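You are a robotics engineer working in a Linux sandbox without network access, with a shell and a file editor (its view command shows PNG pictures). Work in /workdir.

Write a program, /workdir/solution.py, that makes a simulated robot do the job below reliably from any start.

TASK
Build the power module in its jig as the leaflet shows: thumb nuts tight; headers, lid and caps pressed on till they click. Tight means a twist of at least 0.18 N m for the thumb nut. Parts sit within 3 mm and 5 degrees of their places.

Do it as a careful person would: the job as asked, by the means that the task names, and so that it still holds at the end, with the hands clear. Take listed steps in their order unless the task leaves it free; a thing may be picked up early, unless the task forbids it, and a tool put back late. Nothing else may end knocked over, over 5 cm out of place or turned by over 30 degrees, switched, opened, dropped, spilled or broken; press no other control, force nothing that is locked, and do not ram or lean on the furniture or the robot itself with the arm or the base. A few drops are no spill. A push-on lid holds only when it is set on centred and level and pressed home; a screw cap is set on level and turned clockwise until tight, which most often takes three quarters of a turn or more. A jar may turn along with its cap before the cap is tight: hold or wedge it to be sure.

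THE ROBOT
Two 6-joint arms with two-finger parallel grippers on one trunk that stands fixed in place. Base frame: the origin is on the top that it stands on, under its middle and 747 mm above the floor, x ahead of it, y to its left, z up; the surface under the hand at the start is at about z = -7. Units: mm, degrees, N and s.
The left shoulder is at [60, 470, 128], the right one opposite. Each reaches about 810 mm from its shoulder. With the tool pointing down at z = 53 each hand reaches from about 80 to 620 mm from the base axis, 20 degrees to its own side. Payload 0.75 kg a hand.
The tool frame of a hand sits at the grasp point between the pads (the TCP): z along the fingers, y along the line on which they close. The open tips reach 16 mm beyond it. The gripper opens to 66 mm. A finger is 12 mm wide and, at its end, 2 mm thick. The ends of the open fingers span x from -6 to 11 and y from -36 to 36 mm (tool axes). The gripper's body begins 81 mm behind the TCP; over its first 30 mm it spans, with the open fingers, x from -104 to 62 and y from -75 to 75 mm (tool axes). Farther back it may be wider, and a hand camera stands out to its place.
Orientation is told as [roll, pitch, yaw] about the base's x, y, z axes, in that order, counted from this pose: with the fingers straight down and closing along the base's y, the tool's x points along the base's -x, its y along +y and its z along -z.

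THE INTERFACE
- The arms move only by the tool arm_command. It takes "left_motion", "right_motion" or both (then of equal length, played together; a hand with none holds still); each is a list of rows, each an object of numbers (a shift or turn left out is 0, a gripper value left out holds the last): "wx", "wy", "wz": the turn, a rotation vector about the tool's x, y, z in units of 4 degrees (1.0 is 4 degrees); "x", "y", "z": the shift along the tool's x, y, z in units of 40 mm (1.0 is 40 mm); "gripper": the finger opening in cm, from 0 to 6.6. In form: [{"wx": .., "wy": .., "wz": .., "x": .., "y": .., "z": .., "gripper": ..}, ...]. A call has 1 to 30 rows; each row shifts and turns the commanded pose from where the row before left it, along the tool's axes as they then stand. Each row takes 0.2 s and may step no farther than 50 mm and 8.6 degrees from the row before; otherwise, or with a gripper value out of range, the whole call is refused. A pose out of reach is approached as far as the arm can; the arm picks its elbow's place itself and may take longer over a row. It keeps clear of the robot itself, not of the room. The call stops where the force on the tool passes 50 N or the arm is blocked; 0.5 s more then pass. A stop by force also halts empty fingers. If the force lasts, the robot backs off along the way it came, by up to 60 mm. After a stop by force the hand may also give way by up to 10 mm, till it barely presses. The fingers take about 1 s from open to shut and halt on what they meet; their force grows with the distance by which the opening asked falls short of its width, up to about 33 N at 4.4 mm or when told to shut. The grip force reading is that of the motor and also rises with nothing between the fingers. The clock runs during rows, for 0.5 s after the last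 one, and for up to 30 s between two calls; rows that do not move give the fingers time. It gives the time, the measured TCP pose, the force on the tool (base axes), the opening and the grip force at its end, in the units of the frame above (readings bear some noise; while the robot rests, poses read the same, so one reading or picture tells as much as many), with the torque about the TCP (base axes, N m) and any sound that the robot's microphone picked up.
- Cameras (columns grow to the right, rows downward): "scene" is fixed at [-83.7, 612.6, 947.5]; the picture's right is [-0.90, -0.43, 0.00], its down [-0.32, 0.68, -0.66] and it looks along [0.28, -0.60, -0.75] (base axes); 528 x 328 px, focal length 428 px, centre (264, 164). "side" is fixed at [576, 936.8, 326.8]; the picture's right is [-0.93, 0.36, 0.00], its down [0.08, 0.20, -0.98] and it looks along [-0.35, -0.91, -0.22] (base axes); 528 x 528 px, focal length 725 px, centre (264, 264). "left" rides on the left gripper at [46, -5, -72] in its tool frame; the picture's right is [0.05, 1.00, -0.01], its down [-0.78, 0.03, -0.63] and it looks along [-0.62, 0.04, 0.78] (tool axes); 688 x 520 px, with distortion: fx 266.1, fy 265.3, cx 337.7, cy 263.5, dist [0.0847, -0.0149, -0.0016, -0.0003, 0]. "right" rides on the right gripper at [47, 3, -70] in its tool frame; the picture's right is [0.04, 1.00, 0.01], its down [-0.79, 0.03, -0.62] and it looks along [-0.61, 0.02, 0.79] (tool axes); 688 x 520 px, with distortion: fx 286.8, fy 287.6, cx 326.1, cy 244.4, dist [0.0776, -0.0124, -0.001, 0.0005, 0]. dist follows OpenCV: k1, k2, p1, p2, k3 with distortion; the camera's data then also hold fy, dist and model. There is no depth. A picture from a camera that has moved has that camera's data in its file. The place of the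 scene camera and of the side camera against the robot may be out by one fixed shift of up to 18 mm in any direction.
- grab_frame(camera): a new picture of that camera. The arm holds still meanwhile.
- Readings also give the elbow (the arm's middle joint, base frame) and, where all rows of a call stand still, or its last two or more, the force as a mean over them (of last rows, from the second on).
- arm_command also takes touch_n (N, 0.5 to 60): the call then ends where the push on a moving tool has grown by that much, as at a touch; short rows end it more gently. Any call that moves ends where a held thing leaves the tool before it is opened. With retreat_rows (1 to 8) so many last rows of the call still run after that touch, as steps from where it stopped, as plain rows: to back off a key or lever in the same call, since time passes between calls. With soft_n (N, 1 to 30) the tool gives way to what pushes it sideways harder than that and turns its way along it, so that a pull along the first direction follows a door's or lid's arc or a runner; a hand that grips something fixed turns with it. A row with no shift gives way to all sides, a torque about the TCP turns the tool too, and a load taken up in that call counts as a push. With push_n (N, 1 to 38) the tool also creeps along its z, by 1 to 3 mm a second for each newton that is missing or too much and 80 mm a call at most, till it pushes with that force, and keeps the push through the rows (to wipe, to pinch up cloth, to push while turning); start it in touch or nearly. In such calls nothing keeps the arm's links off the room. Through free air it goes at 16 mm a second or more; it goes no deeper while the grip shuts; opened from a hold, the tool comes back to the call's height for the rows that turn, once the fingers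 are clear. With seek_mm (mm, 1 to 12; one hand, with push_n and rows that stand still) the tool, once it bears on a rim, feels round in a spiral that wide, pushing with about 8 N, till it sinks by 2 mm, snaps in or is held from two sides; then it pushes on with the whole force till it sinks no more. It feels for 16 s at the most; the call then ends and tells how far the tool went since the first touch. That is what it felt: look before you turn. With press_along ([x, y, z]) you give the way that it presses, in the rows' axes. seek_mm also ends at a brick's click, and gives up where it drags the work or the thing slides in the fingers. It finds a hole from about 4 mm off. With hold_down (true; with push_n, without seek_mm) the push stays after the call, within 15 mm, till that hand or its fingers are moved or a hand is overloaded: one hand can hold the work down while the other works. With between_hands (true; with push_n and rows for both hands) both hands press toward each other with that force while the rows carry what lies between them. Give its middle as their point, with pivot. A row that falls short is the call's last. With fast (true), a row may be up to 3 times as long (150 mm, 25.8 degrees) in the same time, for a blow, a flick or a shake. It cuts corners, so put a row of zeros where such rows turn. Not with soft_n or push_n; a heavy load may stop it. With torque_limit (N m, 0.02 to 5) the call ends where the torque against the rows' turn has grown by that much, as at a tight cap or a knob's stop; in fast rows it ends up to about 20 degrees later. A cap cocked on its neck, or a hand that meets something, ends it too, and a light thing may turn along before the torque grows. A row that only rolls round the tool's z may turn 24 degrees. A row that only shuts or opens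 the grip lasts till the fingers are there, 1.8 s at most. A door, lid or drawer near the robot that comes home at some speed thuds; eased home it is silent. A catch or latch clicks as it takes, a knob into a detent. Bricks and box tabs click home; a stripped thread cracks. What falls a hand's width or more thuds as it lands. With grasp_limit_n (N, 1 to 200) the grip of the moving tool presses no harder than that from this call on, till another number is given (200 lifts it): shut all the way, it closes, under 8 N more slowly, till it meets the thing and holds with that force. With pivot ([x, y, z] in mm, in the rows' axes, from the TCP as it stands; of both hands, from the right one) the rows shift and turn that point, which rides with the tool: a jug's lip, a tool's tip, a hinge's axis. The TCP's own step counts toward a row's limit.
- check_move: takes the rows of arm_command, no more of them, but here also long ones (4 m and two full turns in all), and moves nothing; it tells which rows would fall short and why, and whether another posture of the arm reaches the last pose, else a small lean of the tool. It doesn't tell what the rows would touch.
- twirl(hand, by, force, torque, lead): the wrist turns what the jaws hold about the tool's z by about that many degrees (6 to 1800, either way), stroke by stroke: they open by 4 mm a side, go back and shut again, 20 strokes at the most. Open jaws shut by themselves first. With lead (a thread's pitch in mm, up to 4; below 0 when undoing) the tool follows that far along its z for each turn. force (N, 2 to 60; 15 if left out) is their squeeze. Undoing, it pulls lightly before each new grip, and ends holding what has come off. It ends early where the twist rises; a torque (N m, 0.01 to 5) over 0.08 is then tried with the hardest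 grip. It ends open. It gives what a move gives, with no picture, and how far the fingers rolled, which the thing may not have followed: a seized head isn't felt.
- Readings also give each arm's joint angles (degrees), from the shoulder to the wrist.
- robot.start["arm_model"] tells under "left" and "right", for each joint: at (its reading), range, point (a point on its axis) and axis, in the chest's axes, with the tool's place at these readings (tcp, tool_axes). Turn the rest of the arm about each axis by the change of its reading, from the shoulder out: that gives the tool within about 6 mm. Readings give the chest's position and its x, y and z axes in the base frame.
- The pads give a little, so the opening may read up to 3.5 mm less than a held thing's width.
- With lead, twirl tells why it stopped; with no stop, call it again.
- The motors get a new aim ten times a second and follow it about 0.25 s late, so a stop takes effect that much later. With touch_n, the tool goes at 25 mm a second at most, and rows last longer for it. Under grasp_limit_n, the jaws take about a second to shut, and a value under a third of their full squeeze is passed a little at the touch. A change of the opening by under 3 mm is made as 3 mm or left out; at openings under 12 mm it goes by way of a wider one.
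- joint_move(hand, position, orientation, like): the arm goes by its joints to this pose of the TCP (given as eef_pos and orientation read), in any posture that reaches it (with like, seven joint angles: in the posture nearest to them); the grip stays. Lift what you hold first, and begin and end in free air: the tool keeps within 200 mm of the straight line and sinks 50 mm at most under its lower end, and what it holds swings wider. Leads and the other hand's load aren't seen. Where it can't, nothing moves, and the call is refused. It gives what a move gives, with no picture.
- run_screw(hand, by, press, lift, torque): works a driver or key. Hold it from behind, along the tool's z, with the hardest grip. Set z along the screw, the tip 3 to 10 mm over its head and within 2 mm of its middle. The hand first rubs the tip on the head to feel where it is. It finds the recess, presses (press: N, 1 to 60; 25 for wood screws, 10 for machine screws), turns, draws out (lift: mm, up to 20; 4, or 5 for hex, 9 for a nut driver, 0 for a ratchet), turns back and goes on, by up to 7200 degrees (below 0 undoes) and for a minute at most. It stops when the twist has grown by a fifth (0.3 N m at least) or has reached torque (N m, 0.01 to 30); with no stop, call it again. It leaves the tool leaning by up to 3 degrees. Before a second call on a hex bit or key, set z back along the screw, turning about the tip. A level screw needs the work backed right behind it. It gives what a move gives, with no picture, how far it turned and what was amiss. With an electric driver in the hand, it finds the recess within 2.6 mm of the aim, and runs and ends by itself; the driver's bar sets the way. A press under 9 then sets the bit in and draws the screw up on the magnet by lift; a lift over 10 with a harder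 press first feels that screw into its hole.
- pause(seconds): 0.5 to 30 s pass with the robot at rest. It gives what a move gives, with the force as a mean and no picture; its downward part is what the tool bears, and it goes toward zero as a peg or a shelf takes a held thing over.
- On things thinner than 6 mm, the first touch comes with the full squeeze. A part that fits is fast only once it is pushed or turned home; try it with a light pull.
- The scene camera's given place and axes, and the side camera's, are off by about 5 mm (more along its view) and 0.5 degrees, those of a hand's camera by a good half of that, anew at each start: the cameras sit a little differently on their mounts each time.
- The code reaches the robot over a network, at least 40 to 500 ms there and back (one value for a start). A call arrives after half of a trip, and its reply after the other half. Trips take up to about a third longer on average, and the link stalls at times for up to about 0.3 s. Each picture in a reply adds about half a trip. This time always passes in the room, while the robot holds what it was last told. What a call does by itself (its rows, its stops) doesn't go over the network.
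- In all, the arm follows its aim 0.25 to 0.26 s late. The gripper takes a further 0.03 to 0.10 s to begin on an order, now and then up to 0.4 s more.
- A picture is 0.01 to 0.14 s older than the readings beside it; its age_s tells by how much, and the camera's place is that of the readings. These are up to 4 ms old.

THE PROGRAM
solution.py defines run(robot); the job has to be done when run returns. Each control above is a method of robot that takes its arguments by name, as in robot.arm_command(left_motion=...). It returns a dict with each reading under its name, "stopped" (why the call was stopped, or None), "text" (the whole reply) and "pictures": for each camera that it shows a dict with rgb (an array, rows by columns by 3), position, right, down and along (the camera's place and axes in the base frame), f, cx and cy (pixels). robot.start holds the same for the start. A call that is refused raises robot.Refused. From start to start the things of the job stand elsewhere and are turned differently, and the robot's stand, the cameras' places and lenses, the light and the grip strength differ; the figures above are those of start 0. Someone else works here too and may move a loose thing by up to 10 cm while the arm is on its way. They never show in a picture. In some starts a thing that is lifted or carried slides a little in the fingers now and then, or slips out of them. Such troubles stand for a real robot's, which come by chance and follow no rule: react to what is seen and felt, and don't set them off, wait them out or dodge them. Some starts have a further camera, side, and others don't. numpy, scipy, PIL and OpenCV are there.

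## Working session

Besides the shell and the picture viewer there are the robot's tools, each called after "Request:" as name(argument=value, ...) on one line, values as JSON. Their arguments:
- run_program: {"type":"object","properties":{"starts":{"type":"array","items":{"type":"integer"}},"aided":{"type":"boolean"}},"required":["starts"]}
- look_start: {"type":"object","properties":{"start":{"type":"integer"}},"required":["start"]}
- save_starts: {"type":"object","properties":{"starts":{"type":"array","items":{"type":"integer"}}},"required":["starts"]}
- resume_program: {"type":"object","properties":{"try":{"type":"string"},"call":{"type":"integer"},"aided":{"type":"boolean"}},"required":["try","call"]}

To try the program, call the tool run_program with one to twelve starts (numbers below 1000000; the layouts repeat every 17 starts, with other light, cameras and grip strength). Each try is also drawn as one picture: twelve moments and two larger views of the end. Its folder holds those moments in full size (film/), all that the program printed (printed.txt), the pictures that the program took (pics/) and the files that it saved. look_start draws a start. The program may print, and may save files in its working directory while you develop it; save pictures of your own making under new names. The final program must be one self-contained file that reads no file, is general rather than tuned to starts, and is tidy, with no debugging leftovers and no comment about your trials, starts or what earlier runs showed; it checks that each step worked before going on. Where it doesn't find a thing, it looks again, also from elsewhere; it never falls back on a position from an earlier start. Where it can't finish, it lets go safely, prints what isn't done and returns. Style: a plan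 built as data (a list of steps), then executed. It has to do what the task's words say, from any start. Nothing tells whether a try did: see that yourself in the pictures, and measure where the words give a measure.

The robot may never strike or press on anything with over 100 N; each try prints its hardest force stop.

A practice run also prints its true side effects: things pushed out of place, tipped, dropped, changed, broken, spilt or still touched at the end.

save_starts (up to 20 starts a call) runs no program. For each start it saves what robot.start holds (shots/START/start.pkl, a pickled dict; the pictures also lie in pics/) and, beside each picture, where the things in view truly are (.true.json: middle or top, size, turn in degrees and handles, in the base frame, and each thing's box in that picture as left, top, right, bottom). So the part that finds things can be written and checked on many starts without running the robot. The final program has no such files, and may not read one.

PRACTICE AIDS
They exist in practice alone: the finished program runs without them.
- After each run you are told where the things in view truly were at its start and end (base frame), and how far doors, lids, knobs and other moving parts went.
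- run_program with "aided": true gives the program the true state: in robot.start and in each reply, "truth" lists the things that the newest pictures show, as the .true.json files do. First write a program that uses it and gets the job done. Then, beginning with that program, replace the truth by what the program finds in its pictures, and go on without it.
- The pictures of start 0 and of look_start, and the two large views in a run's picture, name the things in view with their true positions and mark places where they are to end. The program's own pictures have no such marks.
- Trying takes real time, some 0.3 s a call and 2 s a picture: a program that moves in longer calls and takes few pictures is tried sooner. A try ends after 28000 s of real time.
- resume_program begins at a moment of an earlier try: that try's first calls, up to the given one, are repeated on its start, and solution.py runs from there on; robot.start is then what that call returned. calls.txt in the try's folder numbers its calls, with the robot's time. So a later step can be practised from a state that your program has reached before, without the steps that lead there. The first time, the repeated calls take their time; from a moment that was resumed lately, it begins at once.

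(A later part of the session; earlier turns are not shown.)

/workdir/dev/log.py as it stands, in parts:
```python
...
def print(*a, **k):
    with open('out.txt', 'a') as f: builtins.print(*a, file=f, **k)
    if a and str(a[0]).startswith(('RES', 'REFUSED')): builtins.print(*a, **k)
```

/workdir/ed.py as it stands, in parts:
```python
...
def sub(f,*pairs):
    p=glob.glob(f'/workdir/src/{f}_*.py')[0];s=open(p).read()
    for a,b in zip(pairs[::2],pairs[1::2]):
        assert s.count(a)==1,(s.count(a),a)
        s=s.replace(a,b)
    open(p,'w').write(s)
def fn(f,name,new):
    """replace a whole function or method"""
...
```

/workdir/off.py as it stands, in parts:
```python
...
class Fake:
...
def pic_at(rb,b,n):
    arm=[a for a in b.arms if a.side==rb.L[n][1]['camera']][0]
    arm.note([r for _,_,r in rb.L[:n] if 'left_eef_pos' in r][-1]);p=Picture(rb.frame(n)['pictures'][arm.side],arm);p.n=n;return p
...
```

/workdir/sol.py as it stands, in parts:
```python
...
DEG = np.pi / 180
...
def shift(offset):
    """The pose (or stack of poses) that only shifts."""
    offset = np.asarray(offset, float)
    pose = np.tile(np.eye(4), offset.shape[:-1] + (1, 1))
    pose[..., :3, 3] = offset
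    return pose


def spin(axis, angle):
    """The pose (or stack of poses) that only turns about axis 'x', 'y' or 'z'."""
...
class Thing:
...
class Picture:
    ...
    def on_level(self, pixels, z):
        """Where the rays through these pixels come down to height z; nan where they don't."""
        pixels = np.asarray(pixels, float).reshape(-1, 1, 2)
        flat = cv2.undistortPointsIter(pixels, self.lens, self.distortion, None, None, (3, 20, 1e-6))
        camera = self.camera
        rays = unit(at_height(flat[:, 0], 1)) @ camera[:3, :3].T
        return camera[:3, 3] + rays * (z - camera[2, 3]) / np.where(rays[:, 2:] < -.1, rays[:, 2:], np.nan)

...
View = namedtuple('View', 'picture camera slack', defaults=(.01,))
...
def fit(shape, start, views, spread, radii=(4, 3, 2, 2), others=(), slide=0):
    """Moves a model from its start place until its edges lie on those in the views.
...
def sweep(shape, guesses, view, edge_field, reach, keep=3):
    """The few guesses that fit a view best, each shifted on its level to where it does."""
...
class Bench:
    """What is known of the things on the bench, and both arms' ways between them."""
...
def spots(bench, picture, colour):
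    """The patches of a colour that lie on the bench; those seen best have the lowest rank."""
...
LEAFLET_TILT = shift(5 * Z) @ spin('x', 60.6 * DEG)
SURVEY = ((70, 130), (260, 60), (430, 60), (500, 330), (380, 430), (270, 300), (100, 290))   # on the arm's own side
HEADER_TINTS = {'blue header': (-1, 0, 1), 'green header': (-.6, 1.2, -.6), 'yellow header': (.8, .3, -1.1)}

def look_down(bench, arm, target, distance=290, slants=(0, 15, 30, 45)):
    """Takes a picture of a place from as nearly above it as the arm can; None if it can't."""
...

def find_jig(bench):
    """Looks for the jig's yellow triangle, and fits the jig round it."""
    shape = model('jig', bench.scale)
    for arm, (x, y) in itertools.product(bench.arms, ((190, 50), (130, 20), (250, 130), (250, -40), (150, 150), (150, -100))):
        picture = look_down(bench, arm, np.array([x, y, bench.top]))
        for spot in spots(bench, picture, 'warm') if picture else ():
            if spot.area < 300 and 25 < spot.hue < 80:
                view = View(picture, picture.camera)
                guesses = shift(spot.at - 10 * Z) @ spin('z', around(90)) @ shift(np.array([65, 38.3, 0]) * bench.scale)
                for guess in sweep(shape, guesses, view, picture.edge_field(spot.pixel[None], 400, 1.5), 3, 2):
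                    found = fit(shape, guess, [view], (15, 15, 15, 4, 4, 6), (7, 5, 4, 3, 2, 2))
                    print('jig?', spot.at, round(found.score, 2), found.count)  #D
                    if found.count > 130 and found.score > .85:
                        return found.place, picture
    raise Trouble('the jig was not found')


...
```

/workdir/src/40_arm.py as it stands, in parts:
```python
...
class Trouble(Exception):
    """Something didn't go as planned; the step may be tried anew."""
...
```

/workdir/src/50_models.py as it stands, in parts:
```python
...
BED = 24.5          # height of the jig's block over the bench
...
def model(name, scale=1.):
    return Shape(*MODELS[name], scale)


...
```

```bash
cd /workdir; cat src/85_handling.py src/90_steps.py
```

```text
# ---------------------------------------------------------------- taking a part and setting it down

WEIGHTS = {'plate': 2.7, 'housing': .5, 'nut': .6, 'lid': .5, 'substrate': .35}
METAL = ('plate', 'nut', 'substrate')


def pick(bench, grasp, pictures):
    """Takes a part, after a last look at it from just before it."""
    arm, part = grasp.arm, grasp.part
    bench.travel(arm, arm.solve(part.place @ inv(grasp.hold) @ shift(-50 * Z)))
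    picture = arm.photograph()
    still_there = measure(bench, part, [View(picture, picture.camera)], (2, 2, 1, 2, 2, 3), (5, 4, 3, 2))
    print('  last look', robot_n(), round(still_there.score, 2), untwist(inv(part.place) @ still_there.place) / U6)  #D
    snap('last%.2f' % still_there.score, picture, part.shape, still_there.place)  #D
    if still_there.score < .4:
        raise Trouble(f'the {part.name} seems to have been moved')
    part.place = measure(bench, part, views_of(bench, part, pictures + [picture]), (2, 2, 2, 3, 3, 4), (3, 2, 2)).place
    rest_on_floor(bench, part)
    arm.grip(grasp.width + 12)
    tool = part.place @ inv(grasp.hold)
    arm.line(shift(9 * Z) @ tool @ shift(-8 * Z), step=14, rest=0)
    arm.come_down(tool, PAD, 1.2, 3)
    before = arm.tool  #D
    arm.grip(0, grasp_limit_n=200 if part.name in METAL else 25)
    if arm.opening > grasp.width + 2:
        arm.relax()
        arm.grip(0)
    print('  gripped', robot_n(), arm.opening, 'of', round(grasp.width, 1), arm.reply[arm.side + '_gripper_force'], untwist(inv(before) @ arm.tool) / U6)  #D
    if not -4.5 < arm.opening - grasp.width < 2:
        raise Trouble(f'the fingers missed the {part.name}')
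    grasp.hold = shift(apply(inv(arm.tool) @ tool, PAD) * [1, 0, 1] - PAD) @ grasp.hold
    bench.held, arm.payload = grasp, WEIGHTS.get(part.name, 0.)
    arm.line(shift(40 * Z) @ arm.tool)


def measure_in_hand(bench, picture):
    """Finds how the held part sits in the fingers, where it may have slid."""
    grasp, part, view = bench.held, bench.held.part, View(picture, picture.arm.eye)
    found = fit(part.shape, grasp.hold, [view], [.01] * 6, [2])
    settled = fit(part.shape, grasp.hold, [view], (.3, .3, .3, .5, 1, .5), (6, 4, 3, 2, 2))
    found = settled if settled.score > found.score + .03 else found
    for angle in (0, -10, 10, -22, 22) if found.score < .72 else ():
        start = shift(PAD) @ spin('y', angle * DEG) @ shift(-PAD) @ grasp.hold
        slid = fit(part.shape, start, [view], (1, .4, 1, 1, 3, 1), (8, 6, 4, 3, 2, 2), slide=24)
        found = slid if slid.score > found.score + .08 else found
    print('  in hand', robot_n(), round(found.score, 2), found.count, apply(found.place, part.shape.middle) - apply(grasp.hold, part.shape.middle), untwist(found.place @ inv(grasp.hold))[3:] / DEG)  #D
    snap('hand%.2f' % found.score, picture, part.shape, found.place, picture.arm.eye)  #D
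    if found.score < .4:
        raise Trouble(f'the {part.name} does not sit in the fingers as it should')
    grasp.hold = found.place
    part.place = grasp.arm.tool @ grasp.hold


def carry(bench, place):
    arm = bench.held.arm
    bench.travel(arm, arm.solve(place @ inv(bench.held.hold)))


def release(bench):
    grasp, arm = bench.held, bench.held.arm
    grasp.part.place, bench.held, arm.payload = arm.tool @ grasp.hold, None, 0.
    arm.relax()
    arm.grip(grasp.width + 8)
    arm.line(arm.tool @ shift(-45 * Z))


def set_down(bench, place):
    """Sets the held part down on the bench."""
    arm = bench.held.arm
    carry(bench, shift(30 * Z) @ place)
    with contextlib.suppress(Trouble):
        measure_in_hand(bench, arm.photograph())
    arm.come_down(shift(2.5 * Z) @ place @ inv(bench.held.hold), PAD, 1.5, 2)
    arm.nudge(((place - arm.tool @ bench.held.hold)[2, 3] - 2) * Z)
    print('  set down', robot_n(), untwist(inv(place) @ arm.tool @ bench.held.hold) / U6)  #D
    release(bench)


def sight_seat(bench, seat):
    """Where the held part has to go, in the arm's own reckoning, from one picture of both."""
    picture = bench.held.arm.photograph()
    measure_in_hand(bench, picture)
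    return nearest_turn(bench.held.part, picture.camera @ inv(aligned_view(bench, picture).camera) @ seat)


def lower(grasp, seat, goal, guided):
    """Lowers the held part bit by bit to a height over its seat; gives the height reached.

    Where it stalls below the height from which its seat guides it, it is wiggled.
    """
    def height():
        return (grasp.arm.tool @ grasp.hold - seat)[2, 3]

    while height() > goal + 1:
        before, travel = height(), min(height() - goal + 1.5, 5)
        grasp.arm.nudge(-travel * Z)
        print('    at', robot_n(), untwist(inv(seat) @ grasp.arm.tool @ grasp.hold) / U6, grasp.arm.reply[grasp.arm.side + '_wrist_force'])  #D
        if before - height() < .45 * travel:
            before = height()
            if goal + 1 < before < guided:
                grasp.arm.wiggle()
                print('    at', robot_n(), untwist(inv(seat) @ grasp.arm.tool @ grasp.hold) / U6, 'wiggled')  #D
            if before - height() < .8:
                break
    return height()


def insert(bench, seat, entry, let_go):
    """Lowers the held part into its seat, which it meets at height entry, down to height let_go."""
    grasp, arm = bench.held, bench.held.arm
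    carry(bench, shift((entry - let_go + 20) * Z) @ grasp.target)
    for attempt, beside in enumerate(.8 * np.array([0 * X, 0 * X, X, -X, Y, -Y, 0 * X])):
        aim = sight_seat(bench, seat)
        arm.come_down(shift(beside + (entry + 3) * Z) @ aim @ inv(grasp.hold), grasp.hold[:3, 3], .45, 5)
        height = lower(grasp, aim, let_go, entry - 3.5 if attempt < 5 else entry + 3)
        if height <= let_go + 1.5:
            return
        arm.nudge(10 * Z)
        arm.line(shift((entry + 9 - height) * Z) @ arm.tool, step=5)
    raise Trouble(f'the {grasp.part.name} does not go into its seat')


def stand_over(bench, part, point, tip, opening, turns):
    """Brings a hand, pointing down, just over the pose with its tip at a point of a seated part; gives arm and pose."""
    tools = shift(point) @ spin('z', turns + np.arctan2(part.place[1, 0], part.place[0, 0])) @ DOWN @ shift(-tip)
    costs = [strain(arm, tools) + abs(np.nan_to_num(arm.solve(tools)[:, 5])) / 3 + (arm is not bench.busy) for arm in bench.arms]
    costs = np.array(costs) + np.minimum(crowding(bench, tools, opening, part), 50)
    arm, turn = divmod(costs.argmin(), len(turns))
    arm, tool = bench.arms[arm], tools[turn]
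    bench.travel(arm, arm.solve(shift(40 * Z) @ tool))
    arm.grip(opening, grasp_limit_n=200)
    arm.line(shift(15 * Z) @ tool, rest=0)
    return arm, tool


def recover(bench):
    """After a mishap: puts back what the hand still holds, and takes the hand up clear."""
    grasp, arm = bench.held, bench.busy
    arm.relax()
    if grasp and arm.opening > 3:
        arm.line(shift(35 * Z) @ arm.tool, step=5)
        set_down(bench, grasp.origin)
    elif grasp:
        grasp.part.place, bench.held, arm.payload = arm.tool @ grasp.hold, None, 0.
        bench.lose(grasp.part)
    if bench.clearance(arm, arm.joints[None])[0] < 12:
        arm.grip(arm.opening + 10)
        ways_out = [shift(up * Z) @ arm.tool @ shift(-back * Z) for up, back in ((15, 30), (30, 0), (0, 30))]
        arm.line(max(ways_out, key=lambda tool: min(spare_travel(arm.solve(tool)), 0)))


def withdraw(bench):
    """Ends with both hands empty and clear of the work."""
    recover(bench)
    bench.park(*bench.arms)
# ---------------------------------------------------------------- the plan and its steps

class Step(namedtuple('Step', 'action name seat')):
    """What is done, to which part, and where that sits on the jig's block at nominal size."""

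    def __str__(self):
        return f'{self.action.__name__.replace("_", " ")} the {self.name}'


TIGHT = .18     # N m

# How high over its seat a model first meets it, and how high over it the fingers let go.
ENTRIES = {'plate': (20.5, 0), 'housing': (16.5, 0), 'nut': (10.5, 5.8), 'substrate': (16, 0),
           'header': (7.6, 1.6), 'lid': (27.5, 10.8), 'cap': (10.2, 1.7)}


def seat_of(bench, step):
    """The step's seat in the base frame; what goes into the housing follows where that truly sits."""
    block = bench.fixtures['jig'].place @ shift(BED * bench.scale * Z)
    housing = [part.place for part in bench.parts if part.name == 'housing' and part.seated]
    if housing and step.name not in ('plate', 'housing', 'nut'):
        block = block @ twist(untwist(inv(block) @ housing[0]) * [1, 1, 0, 0, 0, 1])
    return block @ shift(np.multiply(step.seat, bench.scale))


def part_on(bench, step):
    """The part that has been set on the step's seat, if any."""
    return next((part for part in bench.parts if part.seated and part.name == step.name
                 and np.linalg.norm((part.place - seat_of(bench, step))[:2, 3]) < 12), None)


def take(bench, name, target):
    """Gets a part of this kind into a hand, so held that it can be brought to the target."""
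    search(bench, name)
    if not bench.loose(name):
        raise GiveUp(f'no {name} was found')
    part = min(bench.loose(name), key=lambda part: np.linalg.norm(part.middle - target[:3, 3]))
    for _ in range(5):
        arm = nearest_arm(bench, part.middle)
        pictures = inspect(bench, arm, part)
        if part.kind.model == 'header' and not part.ends_known:
            check_ends(bench, arm, part)
        grasp = choose_grasp(bench, part, target)
        if not grasp:
            raise Trouble(f'there is no way to take the {name}')
        print('  grasp', grasp.arm.side, round(grasp.cost, 1), grasp.final, 'leans', [round(angle_between((p @ inv(grasp.hold))[:3, 2], -Z) / DEG) for p in (grasp.origin, grasp.target)], part.middle, grasp.target[:3, 3])  #D
        pick(bench, grasp, pictures if grasp.arm is arm else inspect(bench, grasp.arm, part))
        if grasp.final:
            return grasp
        set_down(bench, grasp.target)
    raise Trouble(f'the {name} could not be turned the right way')


def set_in(bench, step):
    entry, let_go = np.multiply(ENTRIES[KINDS[step.name].model], bench.scale)
    seat = seat_of(bench, step)
    grasp = take(bench, step.name, shift(let_go * Z) @ seat)
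    grasp.part.failures += 1
    insert(bench, seat, entry, let_go)
    release(bench)
    beside, over, turn = look_at_seat(bench, grasp.arm, grasp.part, seat)
    if beside > 2.2 or over > let_go + 1.8 or turn > 4 + 2 * let_go:
        raise Trouble(f'the {step.name} does not sit right')
    grasp.part.seated = True
    return grasp.part


def turns_freely(arm, friction):
    """One stroke on the nut in the fingers; false as soon as it resists."""
    try:
        for _ in range(3):
            arm.roll(90, 18, torque_limit=.07)
            if arm.twist_felt > friction + .09:
                return False
    except Trouble:
        return False
    return True


def firm_twist(arm, friction):
    """Turns the nut on in small steps with the hardest grip; gives the twist that it has borne three times."""
    arm.grip(0, grasp_limit_n=200)
    twists = [0., 0.]
    while len(twists) < 12 and (len(twists) < 5 or sorted(twists)[-3] < 1.5 * TIGHT):
        arm.roll(1.3, 2)
        twists.append(arm.twist_felt - friction)
    print('    twists', robot_n(), np.array(twists[2:]), round(friction, 2))  #D
    arm.relax()
    return sorted(twists)[-3]


def tighten(bench, step):
    nut, seat = part_on(bench, step) or set_in(bench, step), seat_of(bench, step)
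    arm, tool = stand_over(bench, nut, apply(seat, 21 * bench.scale * Z), TIP * Z, 44, around(24))
    wound_back, readings = tool @ spin('z', -140 * DEG - arm.solve(tool)[5]), []
    for _ in range(4):
        arm.roll(3, 4)
        readings.append(arm.twist_felt)
    friction, twist_borne, strokes = np.mean(readings), 0., 0
    while twist_borne < 1.15 * TIGHT and strokes < 14:
        arm.come_down(wound_back, TIP * Z, 1.5, 2)
        arm.grip(0, grasp_limit_n=18)
        if arm.opening < 20:
            break
        if not turns_freely(arm, friction):
            twist_borne = firm_twist(arm, friction)
        arm.grip(44)
        strokes += 1
    print('  tight after', strokes, round(twist_borne, 2))  #D
    arm.line(shift(45 * Z) @ arm.tool)
    if look_at_seat(bench, arm, nut, seat)[1] > 1.8 or twist_borne < 1.15 * TIGHT:
        raise Trouble('the nut is not yet tight on the housing')


def press_home(bench, step):
    part, seat = part_on(bench, step) or set_in(bench, step), seat_of(bench, step)
    opening = PITCH * bench.scale - 2 if step.name == 'lid' else 0
    top = apply(part.place, part.shape.high * Z)
    turns = around(12) if step.name == 'cap' else np.radians([75, 90, 105, 255, 270, 285])
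    arm, tool = stand_over(bench, part, top + 3 * Z, TIP, opening, turns)
    arm.come_down(tool, TIP, .9, 3)
    clicks = arm.clicks
    arm.nudge(-4 * Z)
    for _ in range(14):
        if arm.clicks > clicks or arm.force_felt > 43:
            break
        arm.nudge((top - apply(arm.tool, TIP)) * [1, 1, 0] - .4 * Z, 4)
        print('    press', robot_n(), apply(arm.tool, TIP) - top, arm.reply[arm.side + '_wrist_force'])  #D
    clicked, pressed_hard = arm.clicks > clicks, arm.force_felt > 38
    arm.relax()
    arm.line(shift(30 * Z) @ arm.tool)
    beside, over, turn = look_at_seat(bench, arm, part, seat)
    if not clicked: print('RES no click', robot_n(), step.name, round(over, 1))  #D
    part.seated = beside < 2.5 and over < 2.8 and turn < 5
    if not (part.seated and (clicked or pressed_hard and over < .6)):
        raise Trouble(f'the {step.name} has not clicked home')


def make_plan(headers):
    """The leaflet's steps, given its headers from left to right."""
    parts = [('plate', (0, 0, 0), None), ('housing', (0, 0, 4), None)]
    parts += [('nut', (k * STUD_X, 0, 10), tighten) for k in BOTH]
    parts += [('substrate', (k * PITCH, 6.5, 4), None) for k in THREE]
    parts += [(name, (k * PITCH, -20.4, 12.4), press_home) for k, name in zip(THREE, headers)]
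    parts += [('lid', (0, 6.2, 13.2), press_home)]
    parts += [('cap', (k * PITCH, 14.7, 30.5), press_home) for k in THREE]
    return [Step(action, name, seat) for name, seat, fasten in parts for action in (set_in, fasten) if action]


def get_ready(bench):
    """Looks over the bench and reads the leaflet; gives the plan."""
    pictures = look_round(bench)
    plan = make_plan(read_leaflet(bench, pictures))
    discover(bench, pictures)
    bench.unknown_height = 0.
    return plan


def persevere(bench, what, action, *arguments):
    """Does something, and after any trouble tries it anew."""
    for attempt in range(8):
        try:
            if attempt:
                recover(bench)
            return action(bench, *arguments)
        except Trouble as trouble:
            print(f'{what}: {trouble}')
            print('RES', robot_n(), what, str(trouble)[:90])  #D
            if attempt >= DEV.get('tries', 9): break  #D
    raise GiveUp(f'"{what}" went wrong time and again')


def run(robot):
    bench, to_do = Bench(robot), ['everything']
    try:
        to_do = persevere(bench, 'get ready', get_ready)
        while to_do:
            persevere(bench, to_do[0], to_do[0].action, to_do[0])
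            del to_do[0]
        print('The power module is built.')
    except GiveUp as reason:
        print(f'Given up, as {reason}. Not done:', ', '.join(map(str, to_do)))
    with contextlib.suppress(GiveUp):
        persevere(bench, 'withdraw', withdraw)
```

```bash
cd /workdir; for f in dev/*.py; do echo "== $f"; wc -l $f; done; cat dev/log.py dev/state.py dev/main.py; cat a10.py lg.sh ed.py build.py
```

```text
== dev/log.py
26 dev/log.py
== dev/main.py
25 dev/main.py
== dev/state.py
41 dev/state.py
== dev/survey.py
53 dev/survey.py
== dev/t1.py
43 dev/t1.py
== dev/t2.py
22 dev/t2.py
== dev/t3.py
35 dev/t3.py
import pickle, time, sys, traceback
np.set_printoptions(precision=2, suppress=True, linewidth=220)
cv2.setNumThreads(1)
class Logged:
    """Passes calls on to the robot and records them (pictures without pixels; the harness saves those)."""
    def __init__(self, robot):
        self.robot, self.start, self.Refused, self.n = robot, robot.start, robot.Refused, 0
        self.f = open('calls.pkl', 'wb'); self.dump('start', {}, robot.start); self.clock = 0
    def dump(self, name, kw, r):
        r = {**r, 'pictures': {c: {k: v for k, v in p.items() if k != 'rgb'} for c, p in r.get('pictures', {}).items()}}
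        pickle.dump((name, kw, r), self.f); self.f.flush()
    def __getattr__(self, name):
        def call(**kw):
            self.n += 1
            try: r = getattr(self.robot, name)(**kw)
            except self.Refused as e:
                print('REFUSED', name, e); self.dump(name, kw, {'refused': str(e)}); raise
            self.dump(name, kw, r); self.clock = r.get('clock', self.clock)
            odd = [l for l in r.get('text', '').split('\n') if l and not l.startswith(('left_', 'right_', 'clock', 'chest', 'left joints', 'right joints'))]
            if odd and name != 'grab_frame': print('   #%d %s:' % (self.n, name), ' | '.join(odd))
            return r
        return call
import builtins
def print(*a, **k):
    with open('out.txt', 'a') as f: builtins.print(*a, file=f, **k)
    if a and str(a[0]).startswith(('RES', 'REFUSED')): builtins.print(*a, **k)
DEV = {}
U6 = np.array([1, 1, 1, DEG, DEG, DEG])
def robot_n(): return '#%d' % ROBOT.n
def _state(self): return {k: v for k, v in self.__dict__.items() if k != 'robot'}
def draw(p, items, k=2, camera=None, others=()):
    im = cv2.resize(p.rgb[..., ::-1], None, fx=k, fy=k, interpolation=cv2.INTER_CUBIC)
    return im
def snap(tag, p, shape, place, camera=None, size=260, others=()):
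    u = visible_edges(View(p, p.camera if camera is None else camera), shape, place, others)[1]
    with open('fits.pkl', 'ab') as f: pickle.dump((tag, getattr(p, 'n', 0), p.arm.side, place, p.camera if camera is None else camera, DEV.get('step')), f)
    if not len(u): return
    c = (u.min(0) + u.max(0)) / 2; r = np.ptp(u, axis=0).max() * .6 + 25; k = size / 2 / r
    M = np.array([[-k, 0, size / 2 + k * c[0]], [0, -k, size / 2 + k * c[1]]])
    im = cv2.warpAffine(np.ascontiguousarray(p.rgb[..., ::-1]), M, (size, size), flags=cv2.INTER_CUBIC)
    for q in u @ M[:, :2].T + M[:, 2]: cv2.circle(im, tuple(np.rint(q * 16).astype(int)), 9, (255, 0, 255), -1, cv2.LINE_AA, 4)
    cv2.putText(im, '%d %s' % (ROBOT.n, tag), (3, 14), 0, .5, (0, 255, 255))
    os.makedirs('snaps', exist_ok=True); cv2.imwrite('snaps/%04d_%d_%s.jpg' % (ROBOT.n, len(os.listdir('snaps')), tag), im, [1, 92])
class _P(pickle.Pickler):
    def persistent_id(self, o):
        if o is ROBOT: return 'ROBOT'
        if isinstance(o, type) and globals().get(o.__name__) is o and o.__module__ == Arm.__module__: return o.__name__
class _U(pickle.Unpickler):
    def persistent_load(self, k): return globals()[k]
def save_state(*things):
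    with open('state_%04d.pkl' % ROBOT.n, 'wb') as f: _P(f).dump(things)
    print('STATE', ROBOT.n, 'clock', ROBOT.clock, 'cpu', round(time.process_time()))
def load_state(path):
    ROBOT.n = int(path[-8:-4])
    return _U(open('/workdir/' + path, 'rb')).load()
def resume(robot, table):
    global ROBOT
    ROBOT = Logged(robot); start = int(os.getcwd().split('start')[-1].split('_')[0]); DEV['start'] = start
    d, n = table[start]
    return load_state('runs/%s_start%d/state_%04d.pkl' % (d, start, n))
def odd(r): return ' | '.join(l for l in r['text'].split('\n') if l and not l.startswith(('left', 'right', 'chest')))

_photo = Arm.photograph
def _ph(self):
    p = _photo(self); p.n = ROBOT.n
    return p
Arm.photograph = _ph
def run(robot):
    global ROBOT
    start = int(os.getcwd().split('start')[-1].split('_')[0])
    k = 0
    try:
        if robot.start['clock'] > 5:
            bench, headers, *k = resume(robot, {start: FROM[start][:2]}); k = FROM[start][2] if len(FROM[start]) > 2 else k[0]
            bench.shapes = {name: model(kind.model, bench.scale) for name, kind in KINDS.items()}
            for p in bench.parts: p.shape = bench.shapes[p.name]
        else:
            robot = ROBOT = Logged(robot)
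            bench = Bench(robot)
            headers = [s.name for s in persevere(bench, 'get ready', get_ready) if 'header' in s.name][::2]
            print('RES', ''.join(h[0] for h in headers), 'missing', bench.missing(GOOD_FIT), 'scale %.3f' % bench.scale)
        plan = make_plan(headers)
        for k in range(k, min(len(plan), DEV.get('until', 99))):
            step = plan[k]; DEV['step'] = step.name
            if step.name.split()[-1] in DEV.get('skip', ()): continue
            save_state(bench, headers, k); print('==', k, step, step.seat)
            persevere(bench, step, step.action, step)
        save_state(bench, headers, k + 1)
        withdraw(bench)
        print('RES done', robot_n(), ROBOT.clock, 'cpu', round(time.process_time()))
    except GiveUp as e: print('RES gave up at', k, e)
    except Exception: print('RES crash', traceback.format_exc()[-900:])
from off import *
import off
class U(pickle.Unpickler):
    def persistent_load(s,k): return None if k=='ROBOT' else getattr(sol,k)
def state(d,k=0): return U(open(sorted(glob.glob(f'runs/{d}/state_*.pkl'))[k],'rb')).load()
def pics(d,b,lo=0,hi=9999):
    rb=Fake('runs/'+d);return [pic_at(rb,b,n) for n in rb.png if lo<=n<=hi]
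if __name__=='__main__':
  ims=[]
  for d in ('010_start1','010_start5','010_start0'):
    b=state(d)[0];J=b.fixtures['jig'].place;s=b.scale;C=[]
    for p in pics(d,b,5,150):
        for k in BOTH:
            x=apply(J,np.array([k*72,0,BED+12])*s);e=p.camera[:3,3]-x;q=apply(inv(p.camera),x)
            if q[2]>10 and not p.is_blind(p.project(q)) and p.opening>60: C.append((np.linalg.norm(e)/np.sin(angle_between(e,Z))/p.lens[0,0],p,x,e))
    for _,p,x,e in sorted(C,key=lambda c:c[0])[:6]:
        im=np.nan_to_num(p.colours_at(sheet(shift(x)@spin('z',np.arctan2(e[1],e[0])+90*DEG)@spin('x',90*DEG),24*s,34*s,.1*s)))[:340,:240,::-1].astype(np.uint8).copy()
        for h in range(0,30,5): cv2.line(im,(0,290-10*h),(15,290-10*h),(0,255,255));cv2.putText(im,str(h),(18,294-10*h),0,.4,(0,255,255))
        for w in (-3,-2,2,3): cv2.line(im,(120+10*w,0),(120+10*w,40),(0,255,255))
        ims.append(im)
  mont(ims,'v/m.png',6,1,False)
#!/bin/bash
# lg.sh RUN [pattern to drop]
grep -v -E "^    down|align|STATE|stops so far: [0-9]+, the hardest at [0-9]+ N$|${2:-zzzz}" /workdir/runs/$1/out.txt | sed -E 's/ +/ /g; s/\[ /[/g; s/; the commanded pose is now the measured one//; s/arm_command: //' | cut -c1-170
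import glob
def sub(f,*pairs):
    p=glob.glob(f'/workdir/src/{f}_*.py')[0];s=open(p).read()
    for a,b in zip(pairs[::2],pairs[1::2]):
        assert s.count(a)==1,(s.count(a),a)
        s=s.replace(a,b)
    open(p,'w').write(s)
def fn(f,name,new):
    """replace a whole function or method"""
    import re
    p=glob.glob(f'/workdir/src/{f}_*.py')[0];L=open(p).read().split('\n')
    i=[k for k,l in enumerate(L) if re.match(rf'\s*def {name}\(',l)];assert len(i)==1,name;i=i[0];ind=len(L[i])-len(L[i].lstrip())
    j=next((k for k in range(i+1,len(L)) if L[k].strip() and len(L[k])-len(L[k].lstrip())<=ind),len(L))
    while not L[j-1].strip(): j-=1
    L[i:j]=new.strip('\n').split('\n');open(p,'w').write('\n'.join(L))
import glob,sys,re
code='\n\n'.join(open(f).read().rstrip()+'\n' for f in sorted(glob.glob('/workdir/src/*.py')))
open('/workdir/sol.py','w').write(code)
if not sys.argv[1:]: code=''.join(l for l in code.splitlines(True) if not l.rstrip().endswith('#D'))
for d in sys.argv[1:]: code+='\n\n'+(d if '=' in d else open(f'/workdir/dev/{d}.py').read())
if sys.argv[1:]: code='import os\nos.environ["OMP_NUM_THREADS"]=os.environ["OPENBLAS_NUM_THREADS"]="1"\n'+code
open('/workdir/solution.py','w').write(code);compile(code,'solution.py','exec');print(len(code.split('\n')),'lines')
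```

```bash
cd /workdir; ls runs | tail -20; ls runs/019_start8 runs/019_start8/pics; cat runs/019_start8/out.txt | head -50; df -h . | tail -1
```

```text
016_start5
017_start5
018_start0
018_start1
018_start2
018_start3
018_start4
018_start6
019_start10
019_start11
019_start12
019_start13
019_start14
019_start15
019_start16
019_start17
019_start18
019_start7
019_start8
019_start9
runs/019_start8:
calls.pkl
calls.txt
film
film.png
out.txt
pics
printed.txt
solution.py

runs/019_start8/pics:
000_left.json
000_left.png
000_right.json
000_right.png
000_scene.json
000_scene.png
000_side.json
000_side.png
001_left.json
001_left.png
002_right.json
002_right.png
008_left.json
008_left.png
010_left.json
010_left.png
012_left.json
012_left.png
015_left.json
015_left.png
017_left.json
017_left.png
019_left.json
019_left.png
023_right.json
023_right.png
026_right.json
026_right.png
028_right.json
028_right.png
030_right.json
030_right.png
033_right.json
033_right.png
035_right.json
035_right.png
043_left.json
043_left.png
045_left.json
045_left.png
047_left.json
047_left.png
050_left.json
050_left.png
052_left.json
052_left.png
054_left.json
054_left.png
058_right.json
058_right.png
061_right.json
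061_right.png
063_right.json
063_right.png
065_right.json
065_right.png
068_right.json
068_right.png
070_right.json
070_right.png
078_left.json
078_left.png
080_left.json
080_left.png
082_left.json
082_left.png
085_left.json
085_left.png
087_left.json
087_left.png
089_left.json
089_left.png
093_right.json
093_right.png
096_right.json
096_right.png
098_right.json
098_right.png
100_right.json
100_right.png
103_right.json
103_right.png
105_right.json
105_right.png
112_left.json
112_left.png
114_left.json
114_left.png
117_left.json
117_left.png
119_left.json
119_left.png
121_left.json
121_left.png
123_left.json
123_left.png
127_right.json
127_right.png
129_right.json
129_right.png
132_right.json
132_right.png
134_right.json
134_right.png
136_right.json
136_right.png
138_right.json
138_right.png
146_left.json
146_left.png
148_left.json
148_left.png
150_left.json
150_left.png
152_left.json
152_left.png
154_left.json
154_left.png
157_left.json
157_left.png
160_right.json
160_right.png
163_right.json
163_right.png
165_right.json
165_right.png
167_right.json
167_right.png
169_right.json
169_right.png
171_right.json
171_right.png
jig? [ 154.2  -217.97    5.  ] 0.2 28
jig? [ 154.2  -217.97    5.  ] 0.16 37
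get ready: the jig was not found
RES #30 get ready the jig was not found
jig? [ 152.02 -218.6     5.  ] 0.24 16
jig? [ 152.02 -218.6     5.  ] 0.15 36
jig? [-50.87 -52.78   5.  ] 0.27 89
jig? [-50.87 -52.78   5.  ] 0.22 87
get ready: the jig was not found
RES #59 get ready the jig was not found
jig? [ 155.15 -217.41    5.  ] 0.22 28
jig? [ 155.15 -217.41    5.  ] 0.25 29
get ready: the jig was not found
RES #88 get ready the jig was not found
jig? [ 153.78 -216.94    5.  ] 0.33 19
jig? [ 153.78 -216.94    5.  ] 0.18 31
get ready: the jig was not found
RES #117 get ready the jig was not found
jig? [ 168.92 -251.07    5.  ] 0.36 31
jig? [ 168.92 -251.07    5.  ] 0.3 34
get ready: the jig was not found
RES #146 get ready the jig was not found
RES gave up at 0 "get ready" went wrong time and again
/dev/vda        252G  5.0G   77G   7% /
```

```bash
cd /workdir; cat off.py mont.py sn.py; python3 mont.py 019_start8 2 1 8 10 12 23
```

```text
"""offline helpers: replay of logged runs"""
import os
os.environ["OMP_NUM_THREADS"]=os.environ["OPENBLAS_NUM_THREADS"]="1"
from sol import *
import sol,pickle,glob,time,sys
from mont import mont
np.set_printoptions(precision=2,suppress=True,linewidth=220)
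U6=np.array([1,1,1,DEG,DEG,DEG])
def calls(d):
    f=open(d+'/calls.pkl','rb');L=[]
    while 1:
        try: L.append(pickle.load(f))
        except Exception: return L
class Fake:
    class Refused(Exception): pass
    def __init__(s,d): s.d=d;s.L=calls(d);s.start=s.L[0][2];s.n=0;s.png=dict(zip([n for n,c in enumerate(s.L) if c[0]=='grab_frame'],sorted([f for f in glob.glob(d+'/pics/*.png') if '/000_' not in f],key=lambda f:int(f.split('/')[-1].split('_')[0]))))
    def frame(s,n):
        r=s.L[n][2];c=s.L[n][1]['camera'];return {**r,'pictures':{c:{**r['pictures'][c],'rgb':cv2.imread(s.png[n])[...,::-1]}}}
    def grab_frame(s,camera): s.n+=1;return s.frame(s.n)
def pic_at(rb,b,n):
    arm=[a for a in b.arms if a.side==rb.L[n][1]['camera']][0]
    arm.note([r for _,_,r in rb.L[:n] if 'left_eef_pos' in r][-1]);p=Picture(rb.frame(n)['pictures'][arm.side],arm);p.n=n;return p
def survey_dir(i): return [d for d in sorted(glob.glob(f'runs/0[01]?_start{i}')) if os.path.exists(d+'/cal.pkl')][-1]
def load(i,cal='cal2.pkl'):
    d=survey_dir(i);rb=Fake(d);b=Bench(rb);c=Calibration(b,np.eye(4));v,m=pickle.load(open(f'{d}/{cal}','rb'))
    for k,a in enumerate(b.arms): a.mount=m[k];a.errors=v[18*k:][:18];a.calibrated=True
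    c.values=v[:len(c.values)].copy();c.publish()
    return b,c,[pic_at(rb,b,n) for n,(name,kw,r) in enumerate(rb.L) if name=='grab_frame']
def sheet2(T,x0,x1,y0,y1,step):
    x,y=np.meshgrid(np.arange(x0,x1,step),np.arange(y1,y0,-step));return apply(T,np.dstack([x,y,0*x]))
def draw(p,items,k=2,camera=None,others=()):
    im=cv2.resize(p.rgb[...,::-1],None,fx=k,fy=k,interpolation=cv2.INTER_CUBIC);allp=[]
    for sh,T in items:
        for u in visible_edges(View(p,p.camera if camera is None else camera),sh,T,others)[1]:
            allp.append(u*k);cv2.circle(im,tuple(np.rint(((u+.5)*k-.5)*16).astype(int)),14,(255,0,255),-1,cv2.LINE_AA,4)
    return im,np.array(allp)
def crop(p,items,size=260,camera=None,others=(),text='',pad=.62):
    u=draw(p,items,1,camera,others)[1]
    if not len(u): return np.zeros((size,size,3),np.uint8)
    c=(u.min(0)+u.max(0))/2;r=np.ptp(u,axis=0).max()*pad+3;k=int(np.ceil(size/2/r))
    im=cv2.resize(cv2.getRectSubPix(draw(p,items,k,camera,others)[0],(int(2*r*k),)*2,tuple(c*k)),(size,size),interpolation=cv2.INTER_AREA)[::-1,::-1].copy()
    cv2.putText(im,text,(3,14),0,.45,(0,255,255));return im

def load2(i):
    from tr import truth
    b,c,P=load(i)
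    for a in b.arms:
        a.grey=np.nanmedian(np.vstack([p.colours_at(sheet(b.fixtures[n].place@shift([0,0,5.5]),180,220,12)).reshape(-1,3) for n in ('left tray','right tray') for p in P if p.arm is a]),0)
    b.shapes={n:model(k.model,b.scale) for n,k in KINDS.items()}
    return b,c,P
import sys,cv2,numpy as np,glob
def mont(files,out,cols=2,scale=1.0,rot=True,crop=None):
    ims=[]
    for f in files:
        im=cv2.imread(f) if isinstance(f,str) else f
        if rot and im.shape[1]==688: im=im[::-1,::-1].copy()
        if im.shape[:2]!=(520,688) and isinstance(f,str):
            c=np.zeros((520,688,3),np.uint8); c[:min(520,im.shape[0]),:min(688,im.shape[1])]=im[:520,:688]; im=c
        if crop: im=im[crop[1]:crop[3],crop[0]:crop[2]]
        im=cv2.resize(im,None,fx=scale,fy=scale,interpolation=cv2.INTER_CUBIC if scale>1 else cv2.INTER_AREA)
        if isinstance(f,str): cv2.putText(im,f.split('/')[-1][:-4],(3,16),0,0.55,(0,255,255),1)
        ims.append(im)
    while len(ims)%cols: ims.append(np.zeros_like(ims[0]))
    cv2.imwrite(out,np.vstack([np.hstack(ims[k:k+cols]) for k in range(0,len(ims),cols)]))
if __name__=='__main__':
    run,cols,scale=sys.argv[1],int(sys.argv[2]),float(sys.argv[3])
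    d=glob.glob(f'runs/{run}*')[0]
    mont([glob.glob(f'{d}/pics/{int(n):03d}_*.png')[0] for n in sys.argv[4:]],'v/m.png',cols,scale)
import sys,glob,cv2
from mont import mont
fs=[]
for a in sys.argv[1:]:
    d,*r=a.split(':');F=sorted(glob.glob(f'runs/{d}/snaps/*.jpg'),key=lambda f:int(f.split('/')[-1].split('_')[1]))
    if len(r)==2: F=[f for f in F if int(r[0])<=int(f.split('/')[-1][:4])<=int(r[1])]
    if len(r)==1: F=[f for f in F if r[0] in f.split('/')[-1]]
    fs+=F
mont([cv2.imread(f) for f in fs[:30]],'v/m.png',min(6,len(fs)),1,False);print(len(fs))
```

View /workdir/v/m.png

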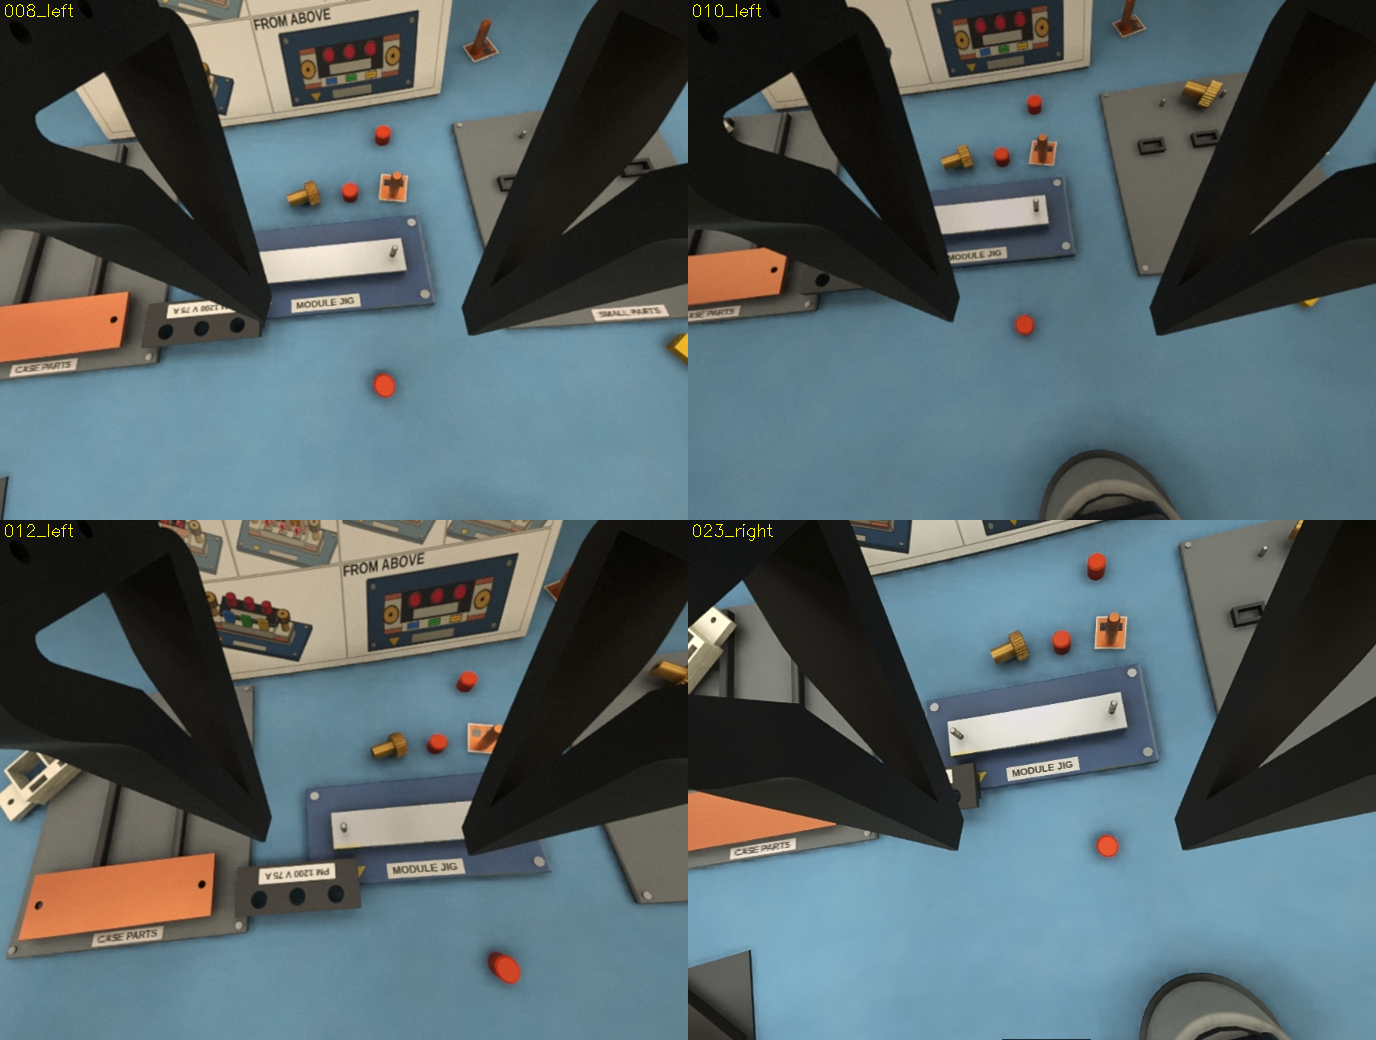

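```bash
cd /workdir; cat > /tmp/e1.py <<'EOF'
from ed import *
fn(78,'find_jig','''
def jig_in(bench, picture):
    """The jig's place, fitted round any patch that may be its label, its block or its triangle; None if it isn't there."""
    shape, view = model('jig', bench.scale), View(picture, picture.camera)
    edge_field = picture.edge_field(np.zeros((1, 2)), 999, 1.5)
    for colour, point, least, most in JIG_MARKS:
        for spot in spots(bench, picture, colour):
            if least < spot.area < most:
                at = picture.on_level(spot.pixel, bench.top + point[2])[0]
                guesses = shift(at) @ spin('z', np.arange(-170, -9, 4) * DEG) @ shift(np.multiply(point, -bench.scale))
                for guess in sweep(shape, guesses, view, edge_field, 6, 2):
                    found = fit(shape, guess, [view], (15, 15, 15, 4, 4, 6), (7, 5, 4, 3, 2, 2))
                    print('jig?', colour, point, round(spot.area), spot.at, round(found.score, 2), found.count)  #D
                    if found.count > 150 and found.score > .78:
                        return found.place


def find_jig(bench):
    targets = (190, 50), (130, 20), (250, 130), (250, -40), (150, 150), (150, -100)
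    for distance, arm, (x, y) in itertools.product((290, 340), bench.arms, targets):
        picture = look_down(bench, arm, np.array([x, y, bench.top]), distance)
        place = jig_in(bench, picture) if picture else None
        if place is not None:
            return place, picture
    raise Trouble('the jig was not found')
''')
sub(78,"HEADER_TINTS =","JIG_MARKS = (('white', (0, -40, 10), 300, 1500), ('white', (0, 0, BED), 3000, 8000), ('warm', (-65, -38.3, 10), 60, 300))   # with areas\nHEADER_TINTS =")
EOF
PYTHONPATH=. python3 /tmp/e1.py; python3 build.py log state main "DEV.update(tries=4)"
cat > a22.py <<'EOF'
from off import *
import io,contextlib
for d in sorted(glob.glob('runs/01[89]_start*')):
    rb=Fake(d);b=Bench(rb)
    b.fixtures['leaflet'] = Thing('leaflet', model('room for the leaflet'), shift(370 * X) @ spin('z', -90 * DEG) @ LEAFLET_TILT)
    out=[]
    for n in list(rb.png)[2:5]:
        p=pic_at(rb,b,n)
        for m in JIG_MARKS:
            sol.JIG_MARKS=(m,)
            s=io.StringIO()
            with contextlib.redirect_stdout(s): r=jig_in(b,p)
            sc=[float(l.split()[-2]) for l in s.getvalue().strip().split('\n') if l]
            out.append('%s%.2f'%('+' if r is not None else '-',max(sc,default=0))+('' if r is None else '(%d,%d)'%tuple(r[:2,3])))
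        out.append('|')
    print(d[5:],*out)
EOF
time python3 a22.py
```

```text
1998 lines
018_start0 -0.00 -0.00 -1.00 | +1.00(279,-54) +0.78(280,-48) +1.00(279,-54) | +0.99(252,-78) -0.58 +0.99(252,-78) |
018_start1 -0.70 -0.61 -1.00 | +0.99(232,-7) -0.68 +0.99(232,-7) | +0.98(233,-9) -0.74 -0.00 |
018_start2 +0.99(246,46) +0.99(246,46) +0.99(246,46) | +0.79(248,36) +0.97(247,39) +0.98(247,39) | +0.98(250,48) -0.61 -0.00 |
018_start3 +0.99(257,-4) -0.72 +0.99(257,-4) | +0.79(262,-20) +0.83(262,-14) +0.79(262,-20) | +0.97(254,-6) +0.97(254,-6) -0.00 |
018_start4 -0.99 -0.55 -0.99 | +0.83(191,17) -0.68 +0.80(190,21) | +0.78(208,15) +0.83(212,6) -0.00 |
018_start6 +0.98(270,1) +0.80(269,7) +0.98(270,1) | -0.72 -0.71 -0.00 | +0.90(269,9) -0.71 -0.00 |
019_start10 +1.00(275,42) -0.78 +1.00(275,42) | +0.98(281,58) -0.75 +0.98(281,58) | +0.96(280,36) -0.55 +0.96(280,36) |
019_start11 +1.00(170,1) -0.60 +1.00(170,1) | -0.66 -0.66 +0.86(196,21) | +0.96(184,2) +0.96(184,2) +0.96(184,2) |
019_start12 +0.99(301,-15) +0.99(301,-15) +0.99(301,-15) | +0.99(305,-5) -0.71 -0.22 | +0.96(304,-8) +0.96(304,-8) +0.96(304,-8) |
019_start13 +0.96(230,81) +0.96(230,81) +0.96(230,81) | +0.87(238,90) +0.88(238,90) +0.88(238,90) | +0.80(244,85) -0.57 +0.93(244,87) |
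019_start14 -0.99 -0.66 -0.00 | -0.00 -0.00 -0.17 | +0.99(296,92) -0.64 +0.99(296,92) |
019_start15 -0.29 -0.00 -0.96 | +0.97(262,-36) +0.97(262,-36) +0.97(262,-36) | +0.82(243,-46) +0.98(242,-47) +0.98(242,-47) |
019_start16 -0.59 -0.00 -0.33 | -0.26 -0.00 -0.19 | +0.99(290,122) +0.79(290,132) +0.99(290,122) |
019_start17 -0.74 -0.61 +0.94(277,-61) | +0.82(241,-72) -0.48 +0.83(241,-71) | -0.72 -0.59 -0.72 |
019_start18 -0.99 -0.66 -0.99 | +0.98(231,-15) -0.73 +0.98(231,-15) | -0.75 -0.00 -0.32 |
019_start7 +0.95(293,90) -0.69 -0.00 | -0.75 -0.00 -0.27 | -0.71 -0.61 -0.97 |
019_start8 +0.98(287,61) -0.70 -0.25 | -0.63 -0.00 -0.00 | -0.88 -0.65 -0.00 |
019_start9 +0.99(290,25) +0.99(290,25) +0.99(290,25) | +0.99(270,6) +0.99(270,6) -0.00 | -0.00 -0.00 -0.50 |
real	0m12.705s
user	0m11.991s
sys	0m0.702s
```

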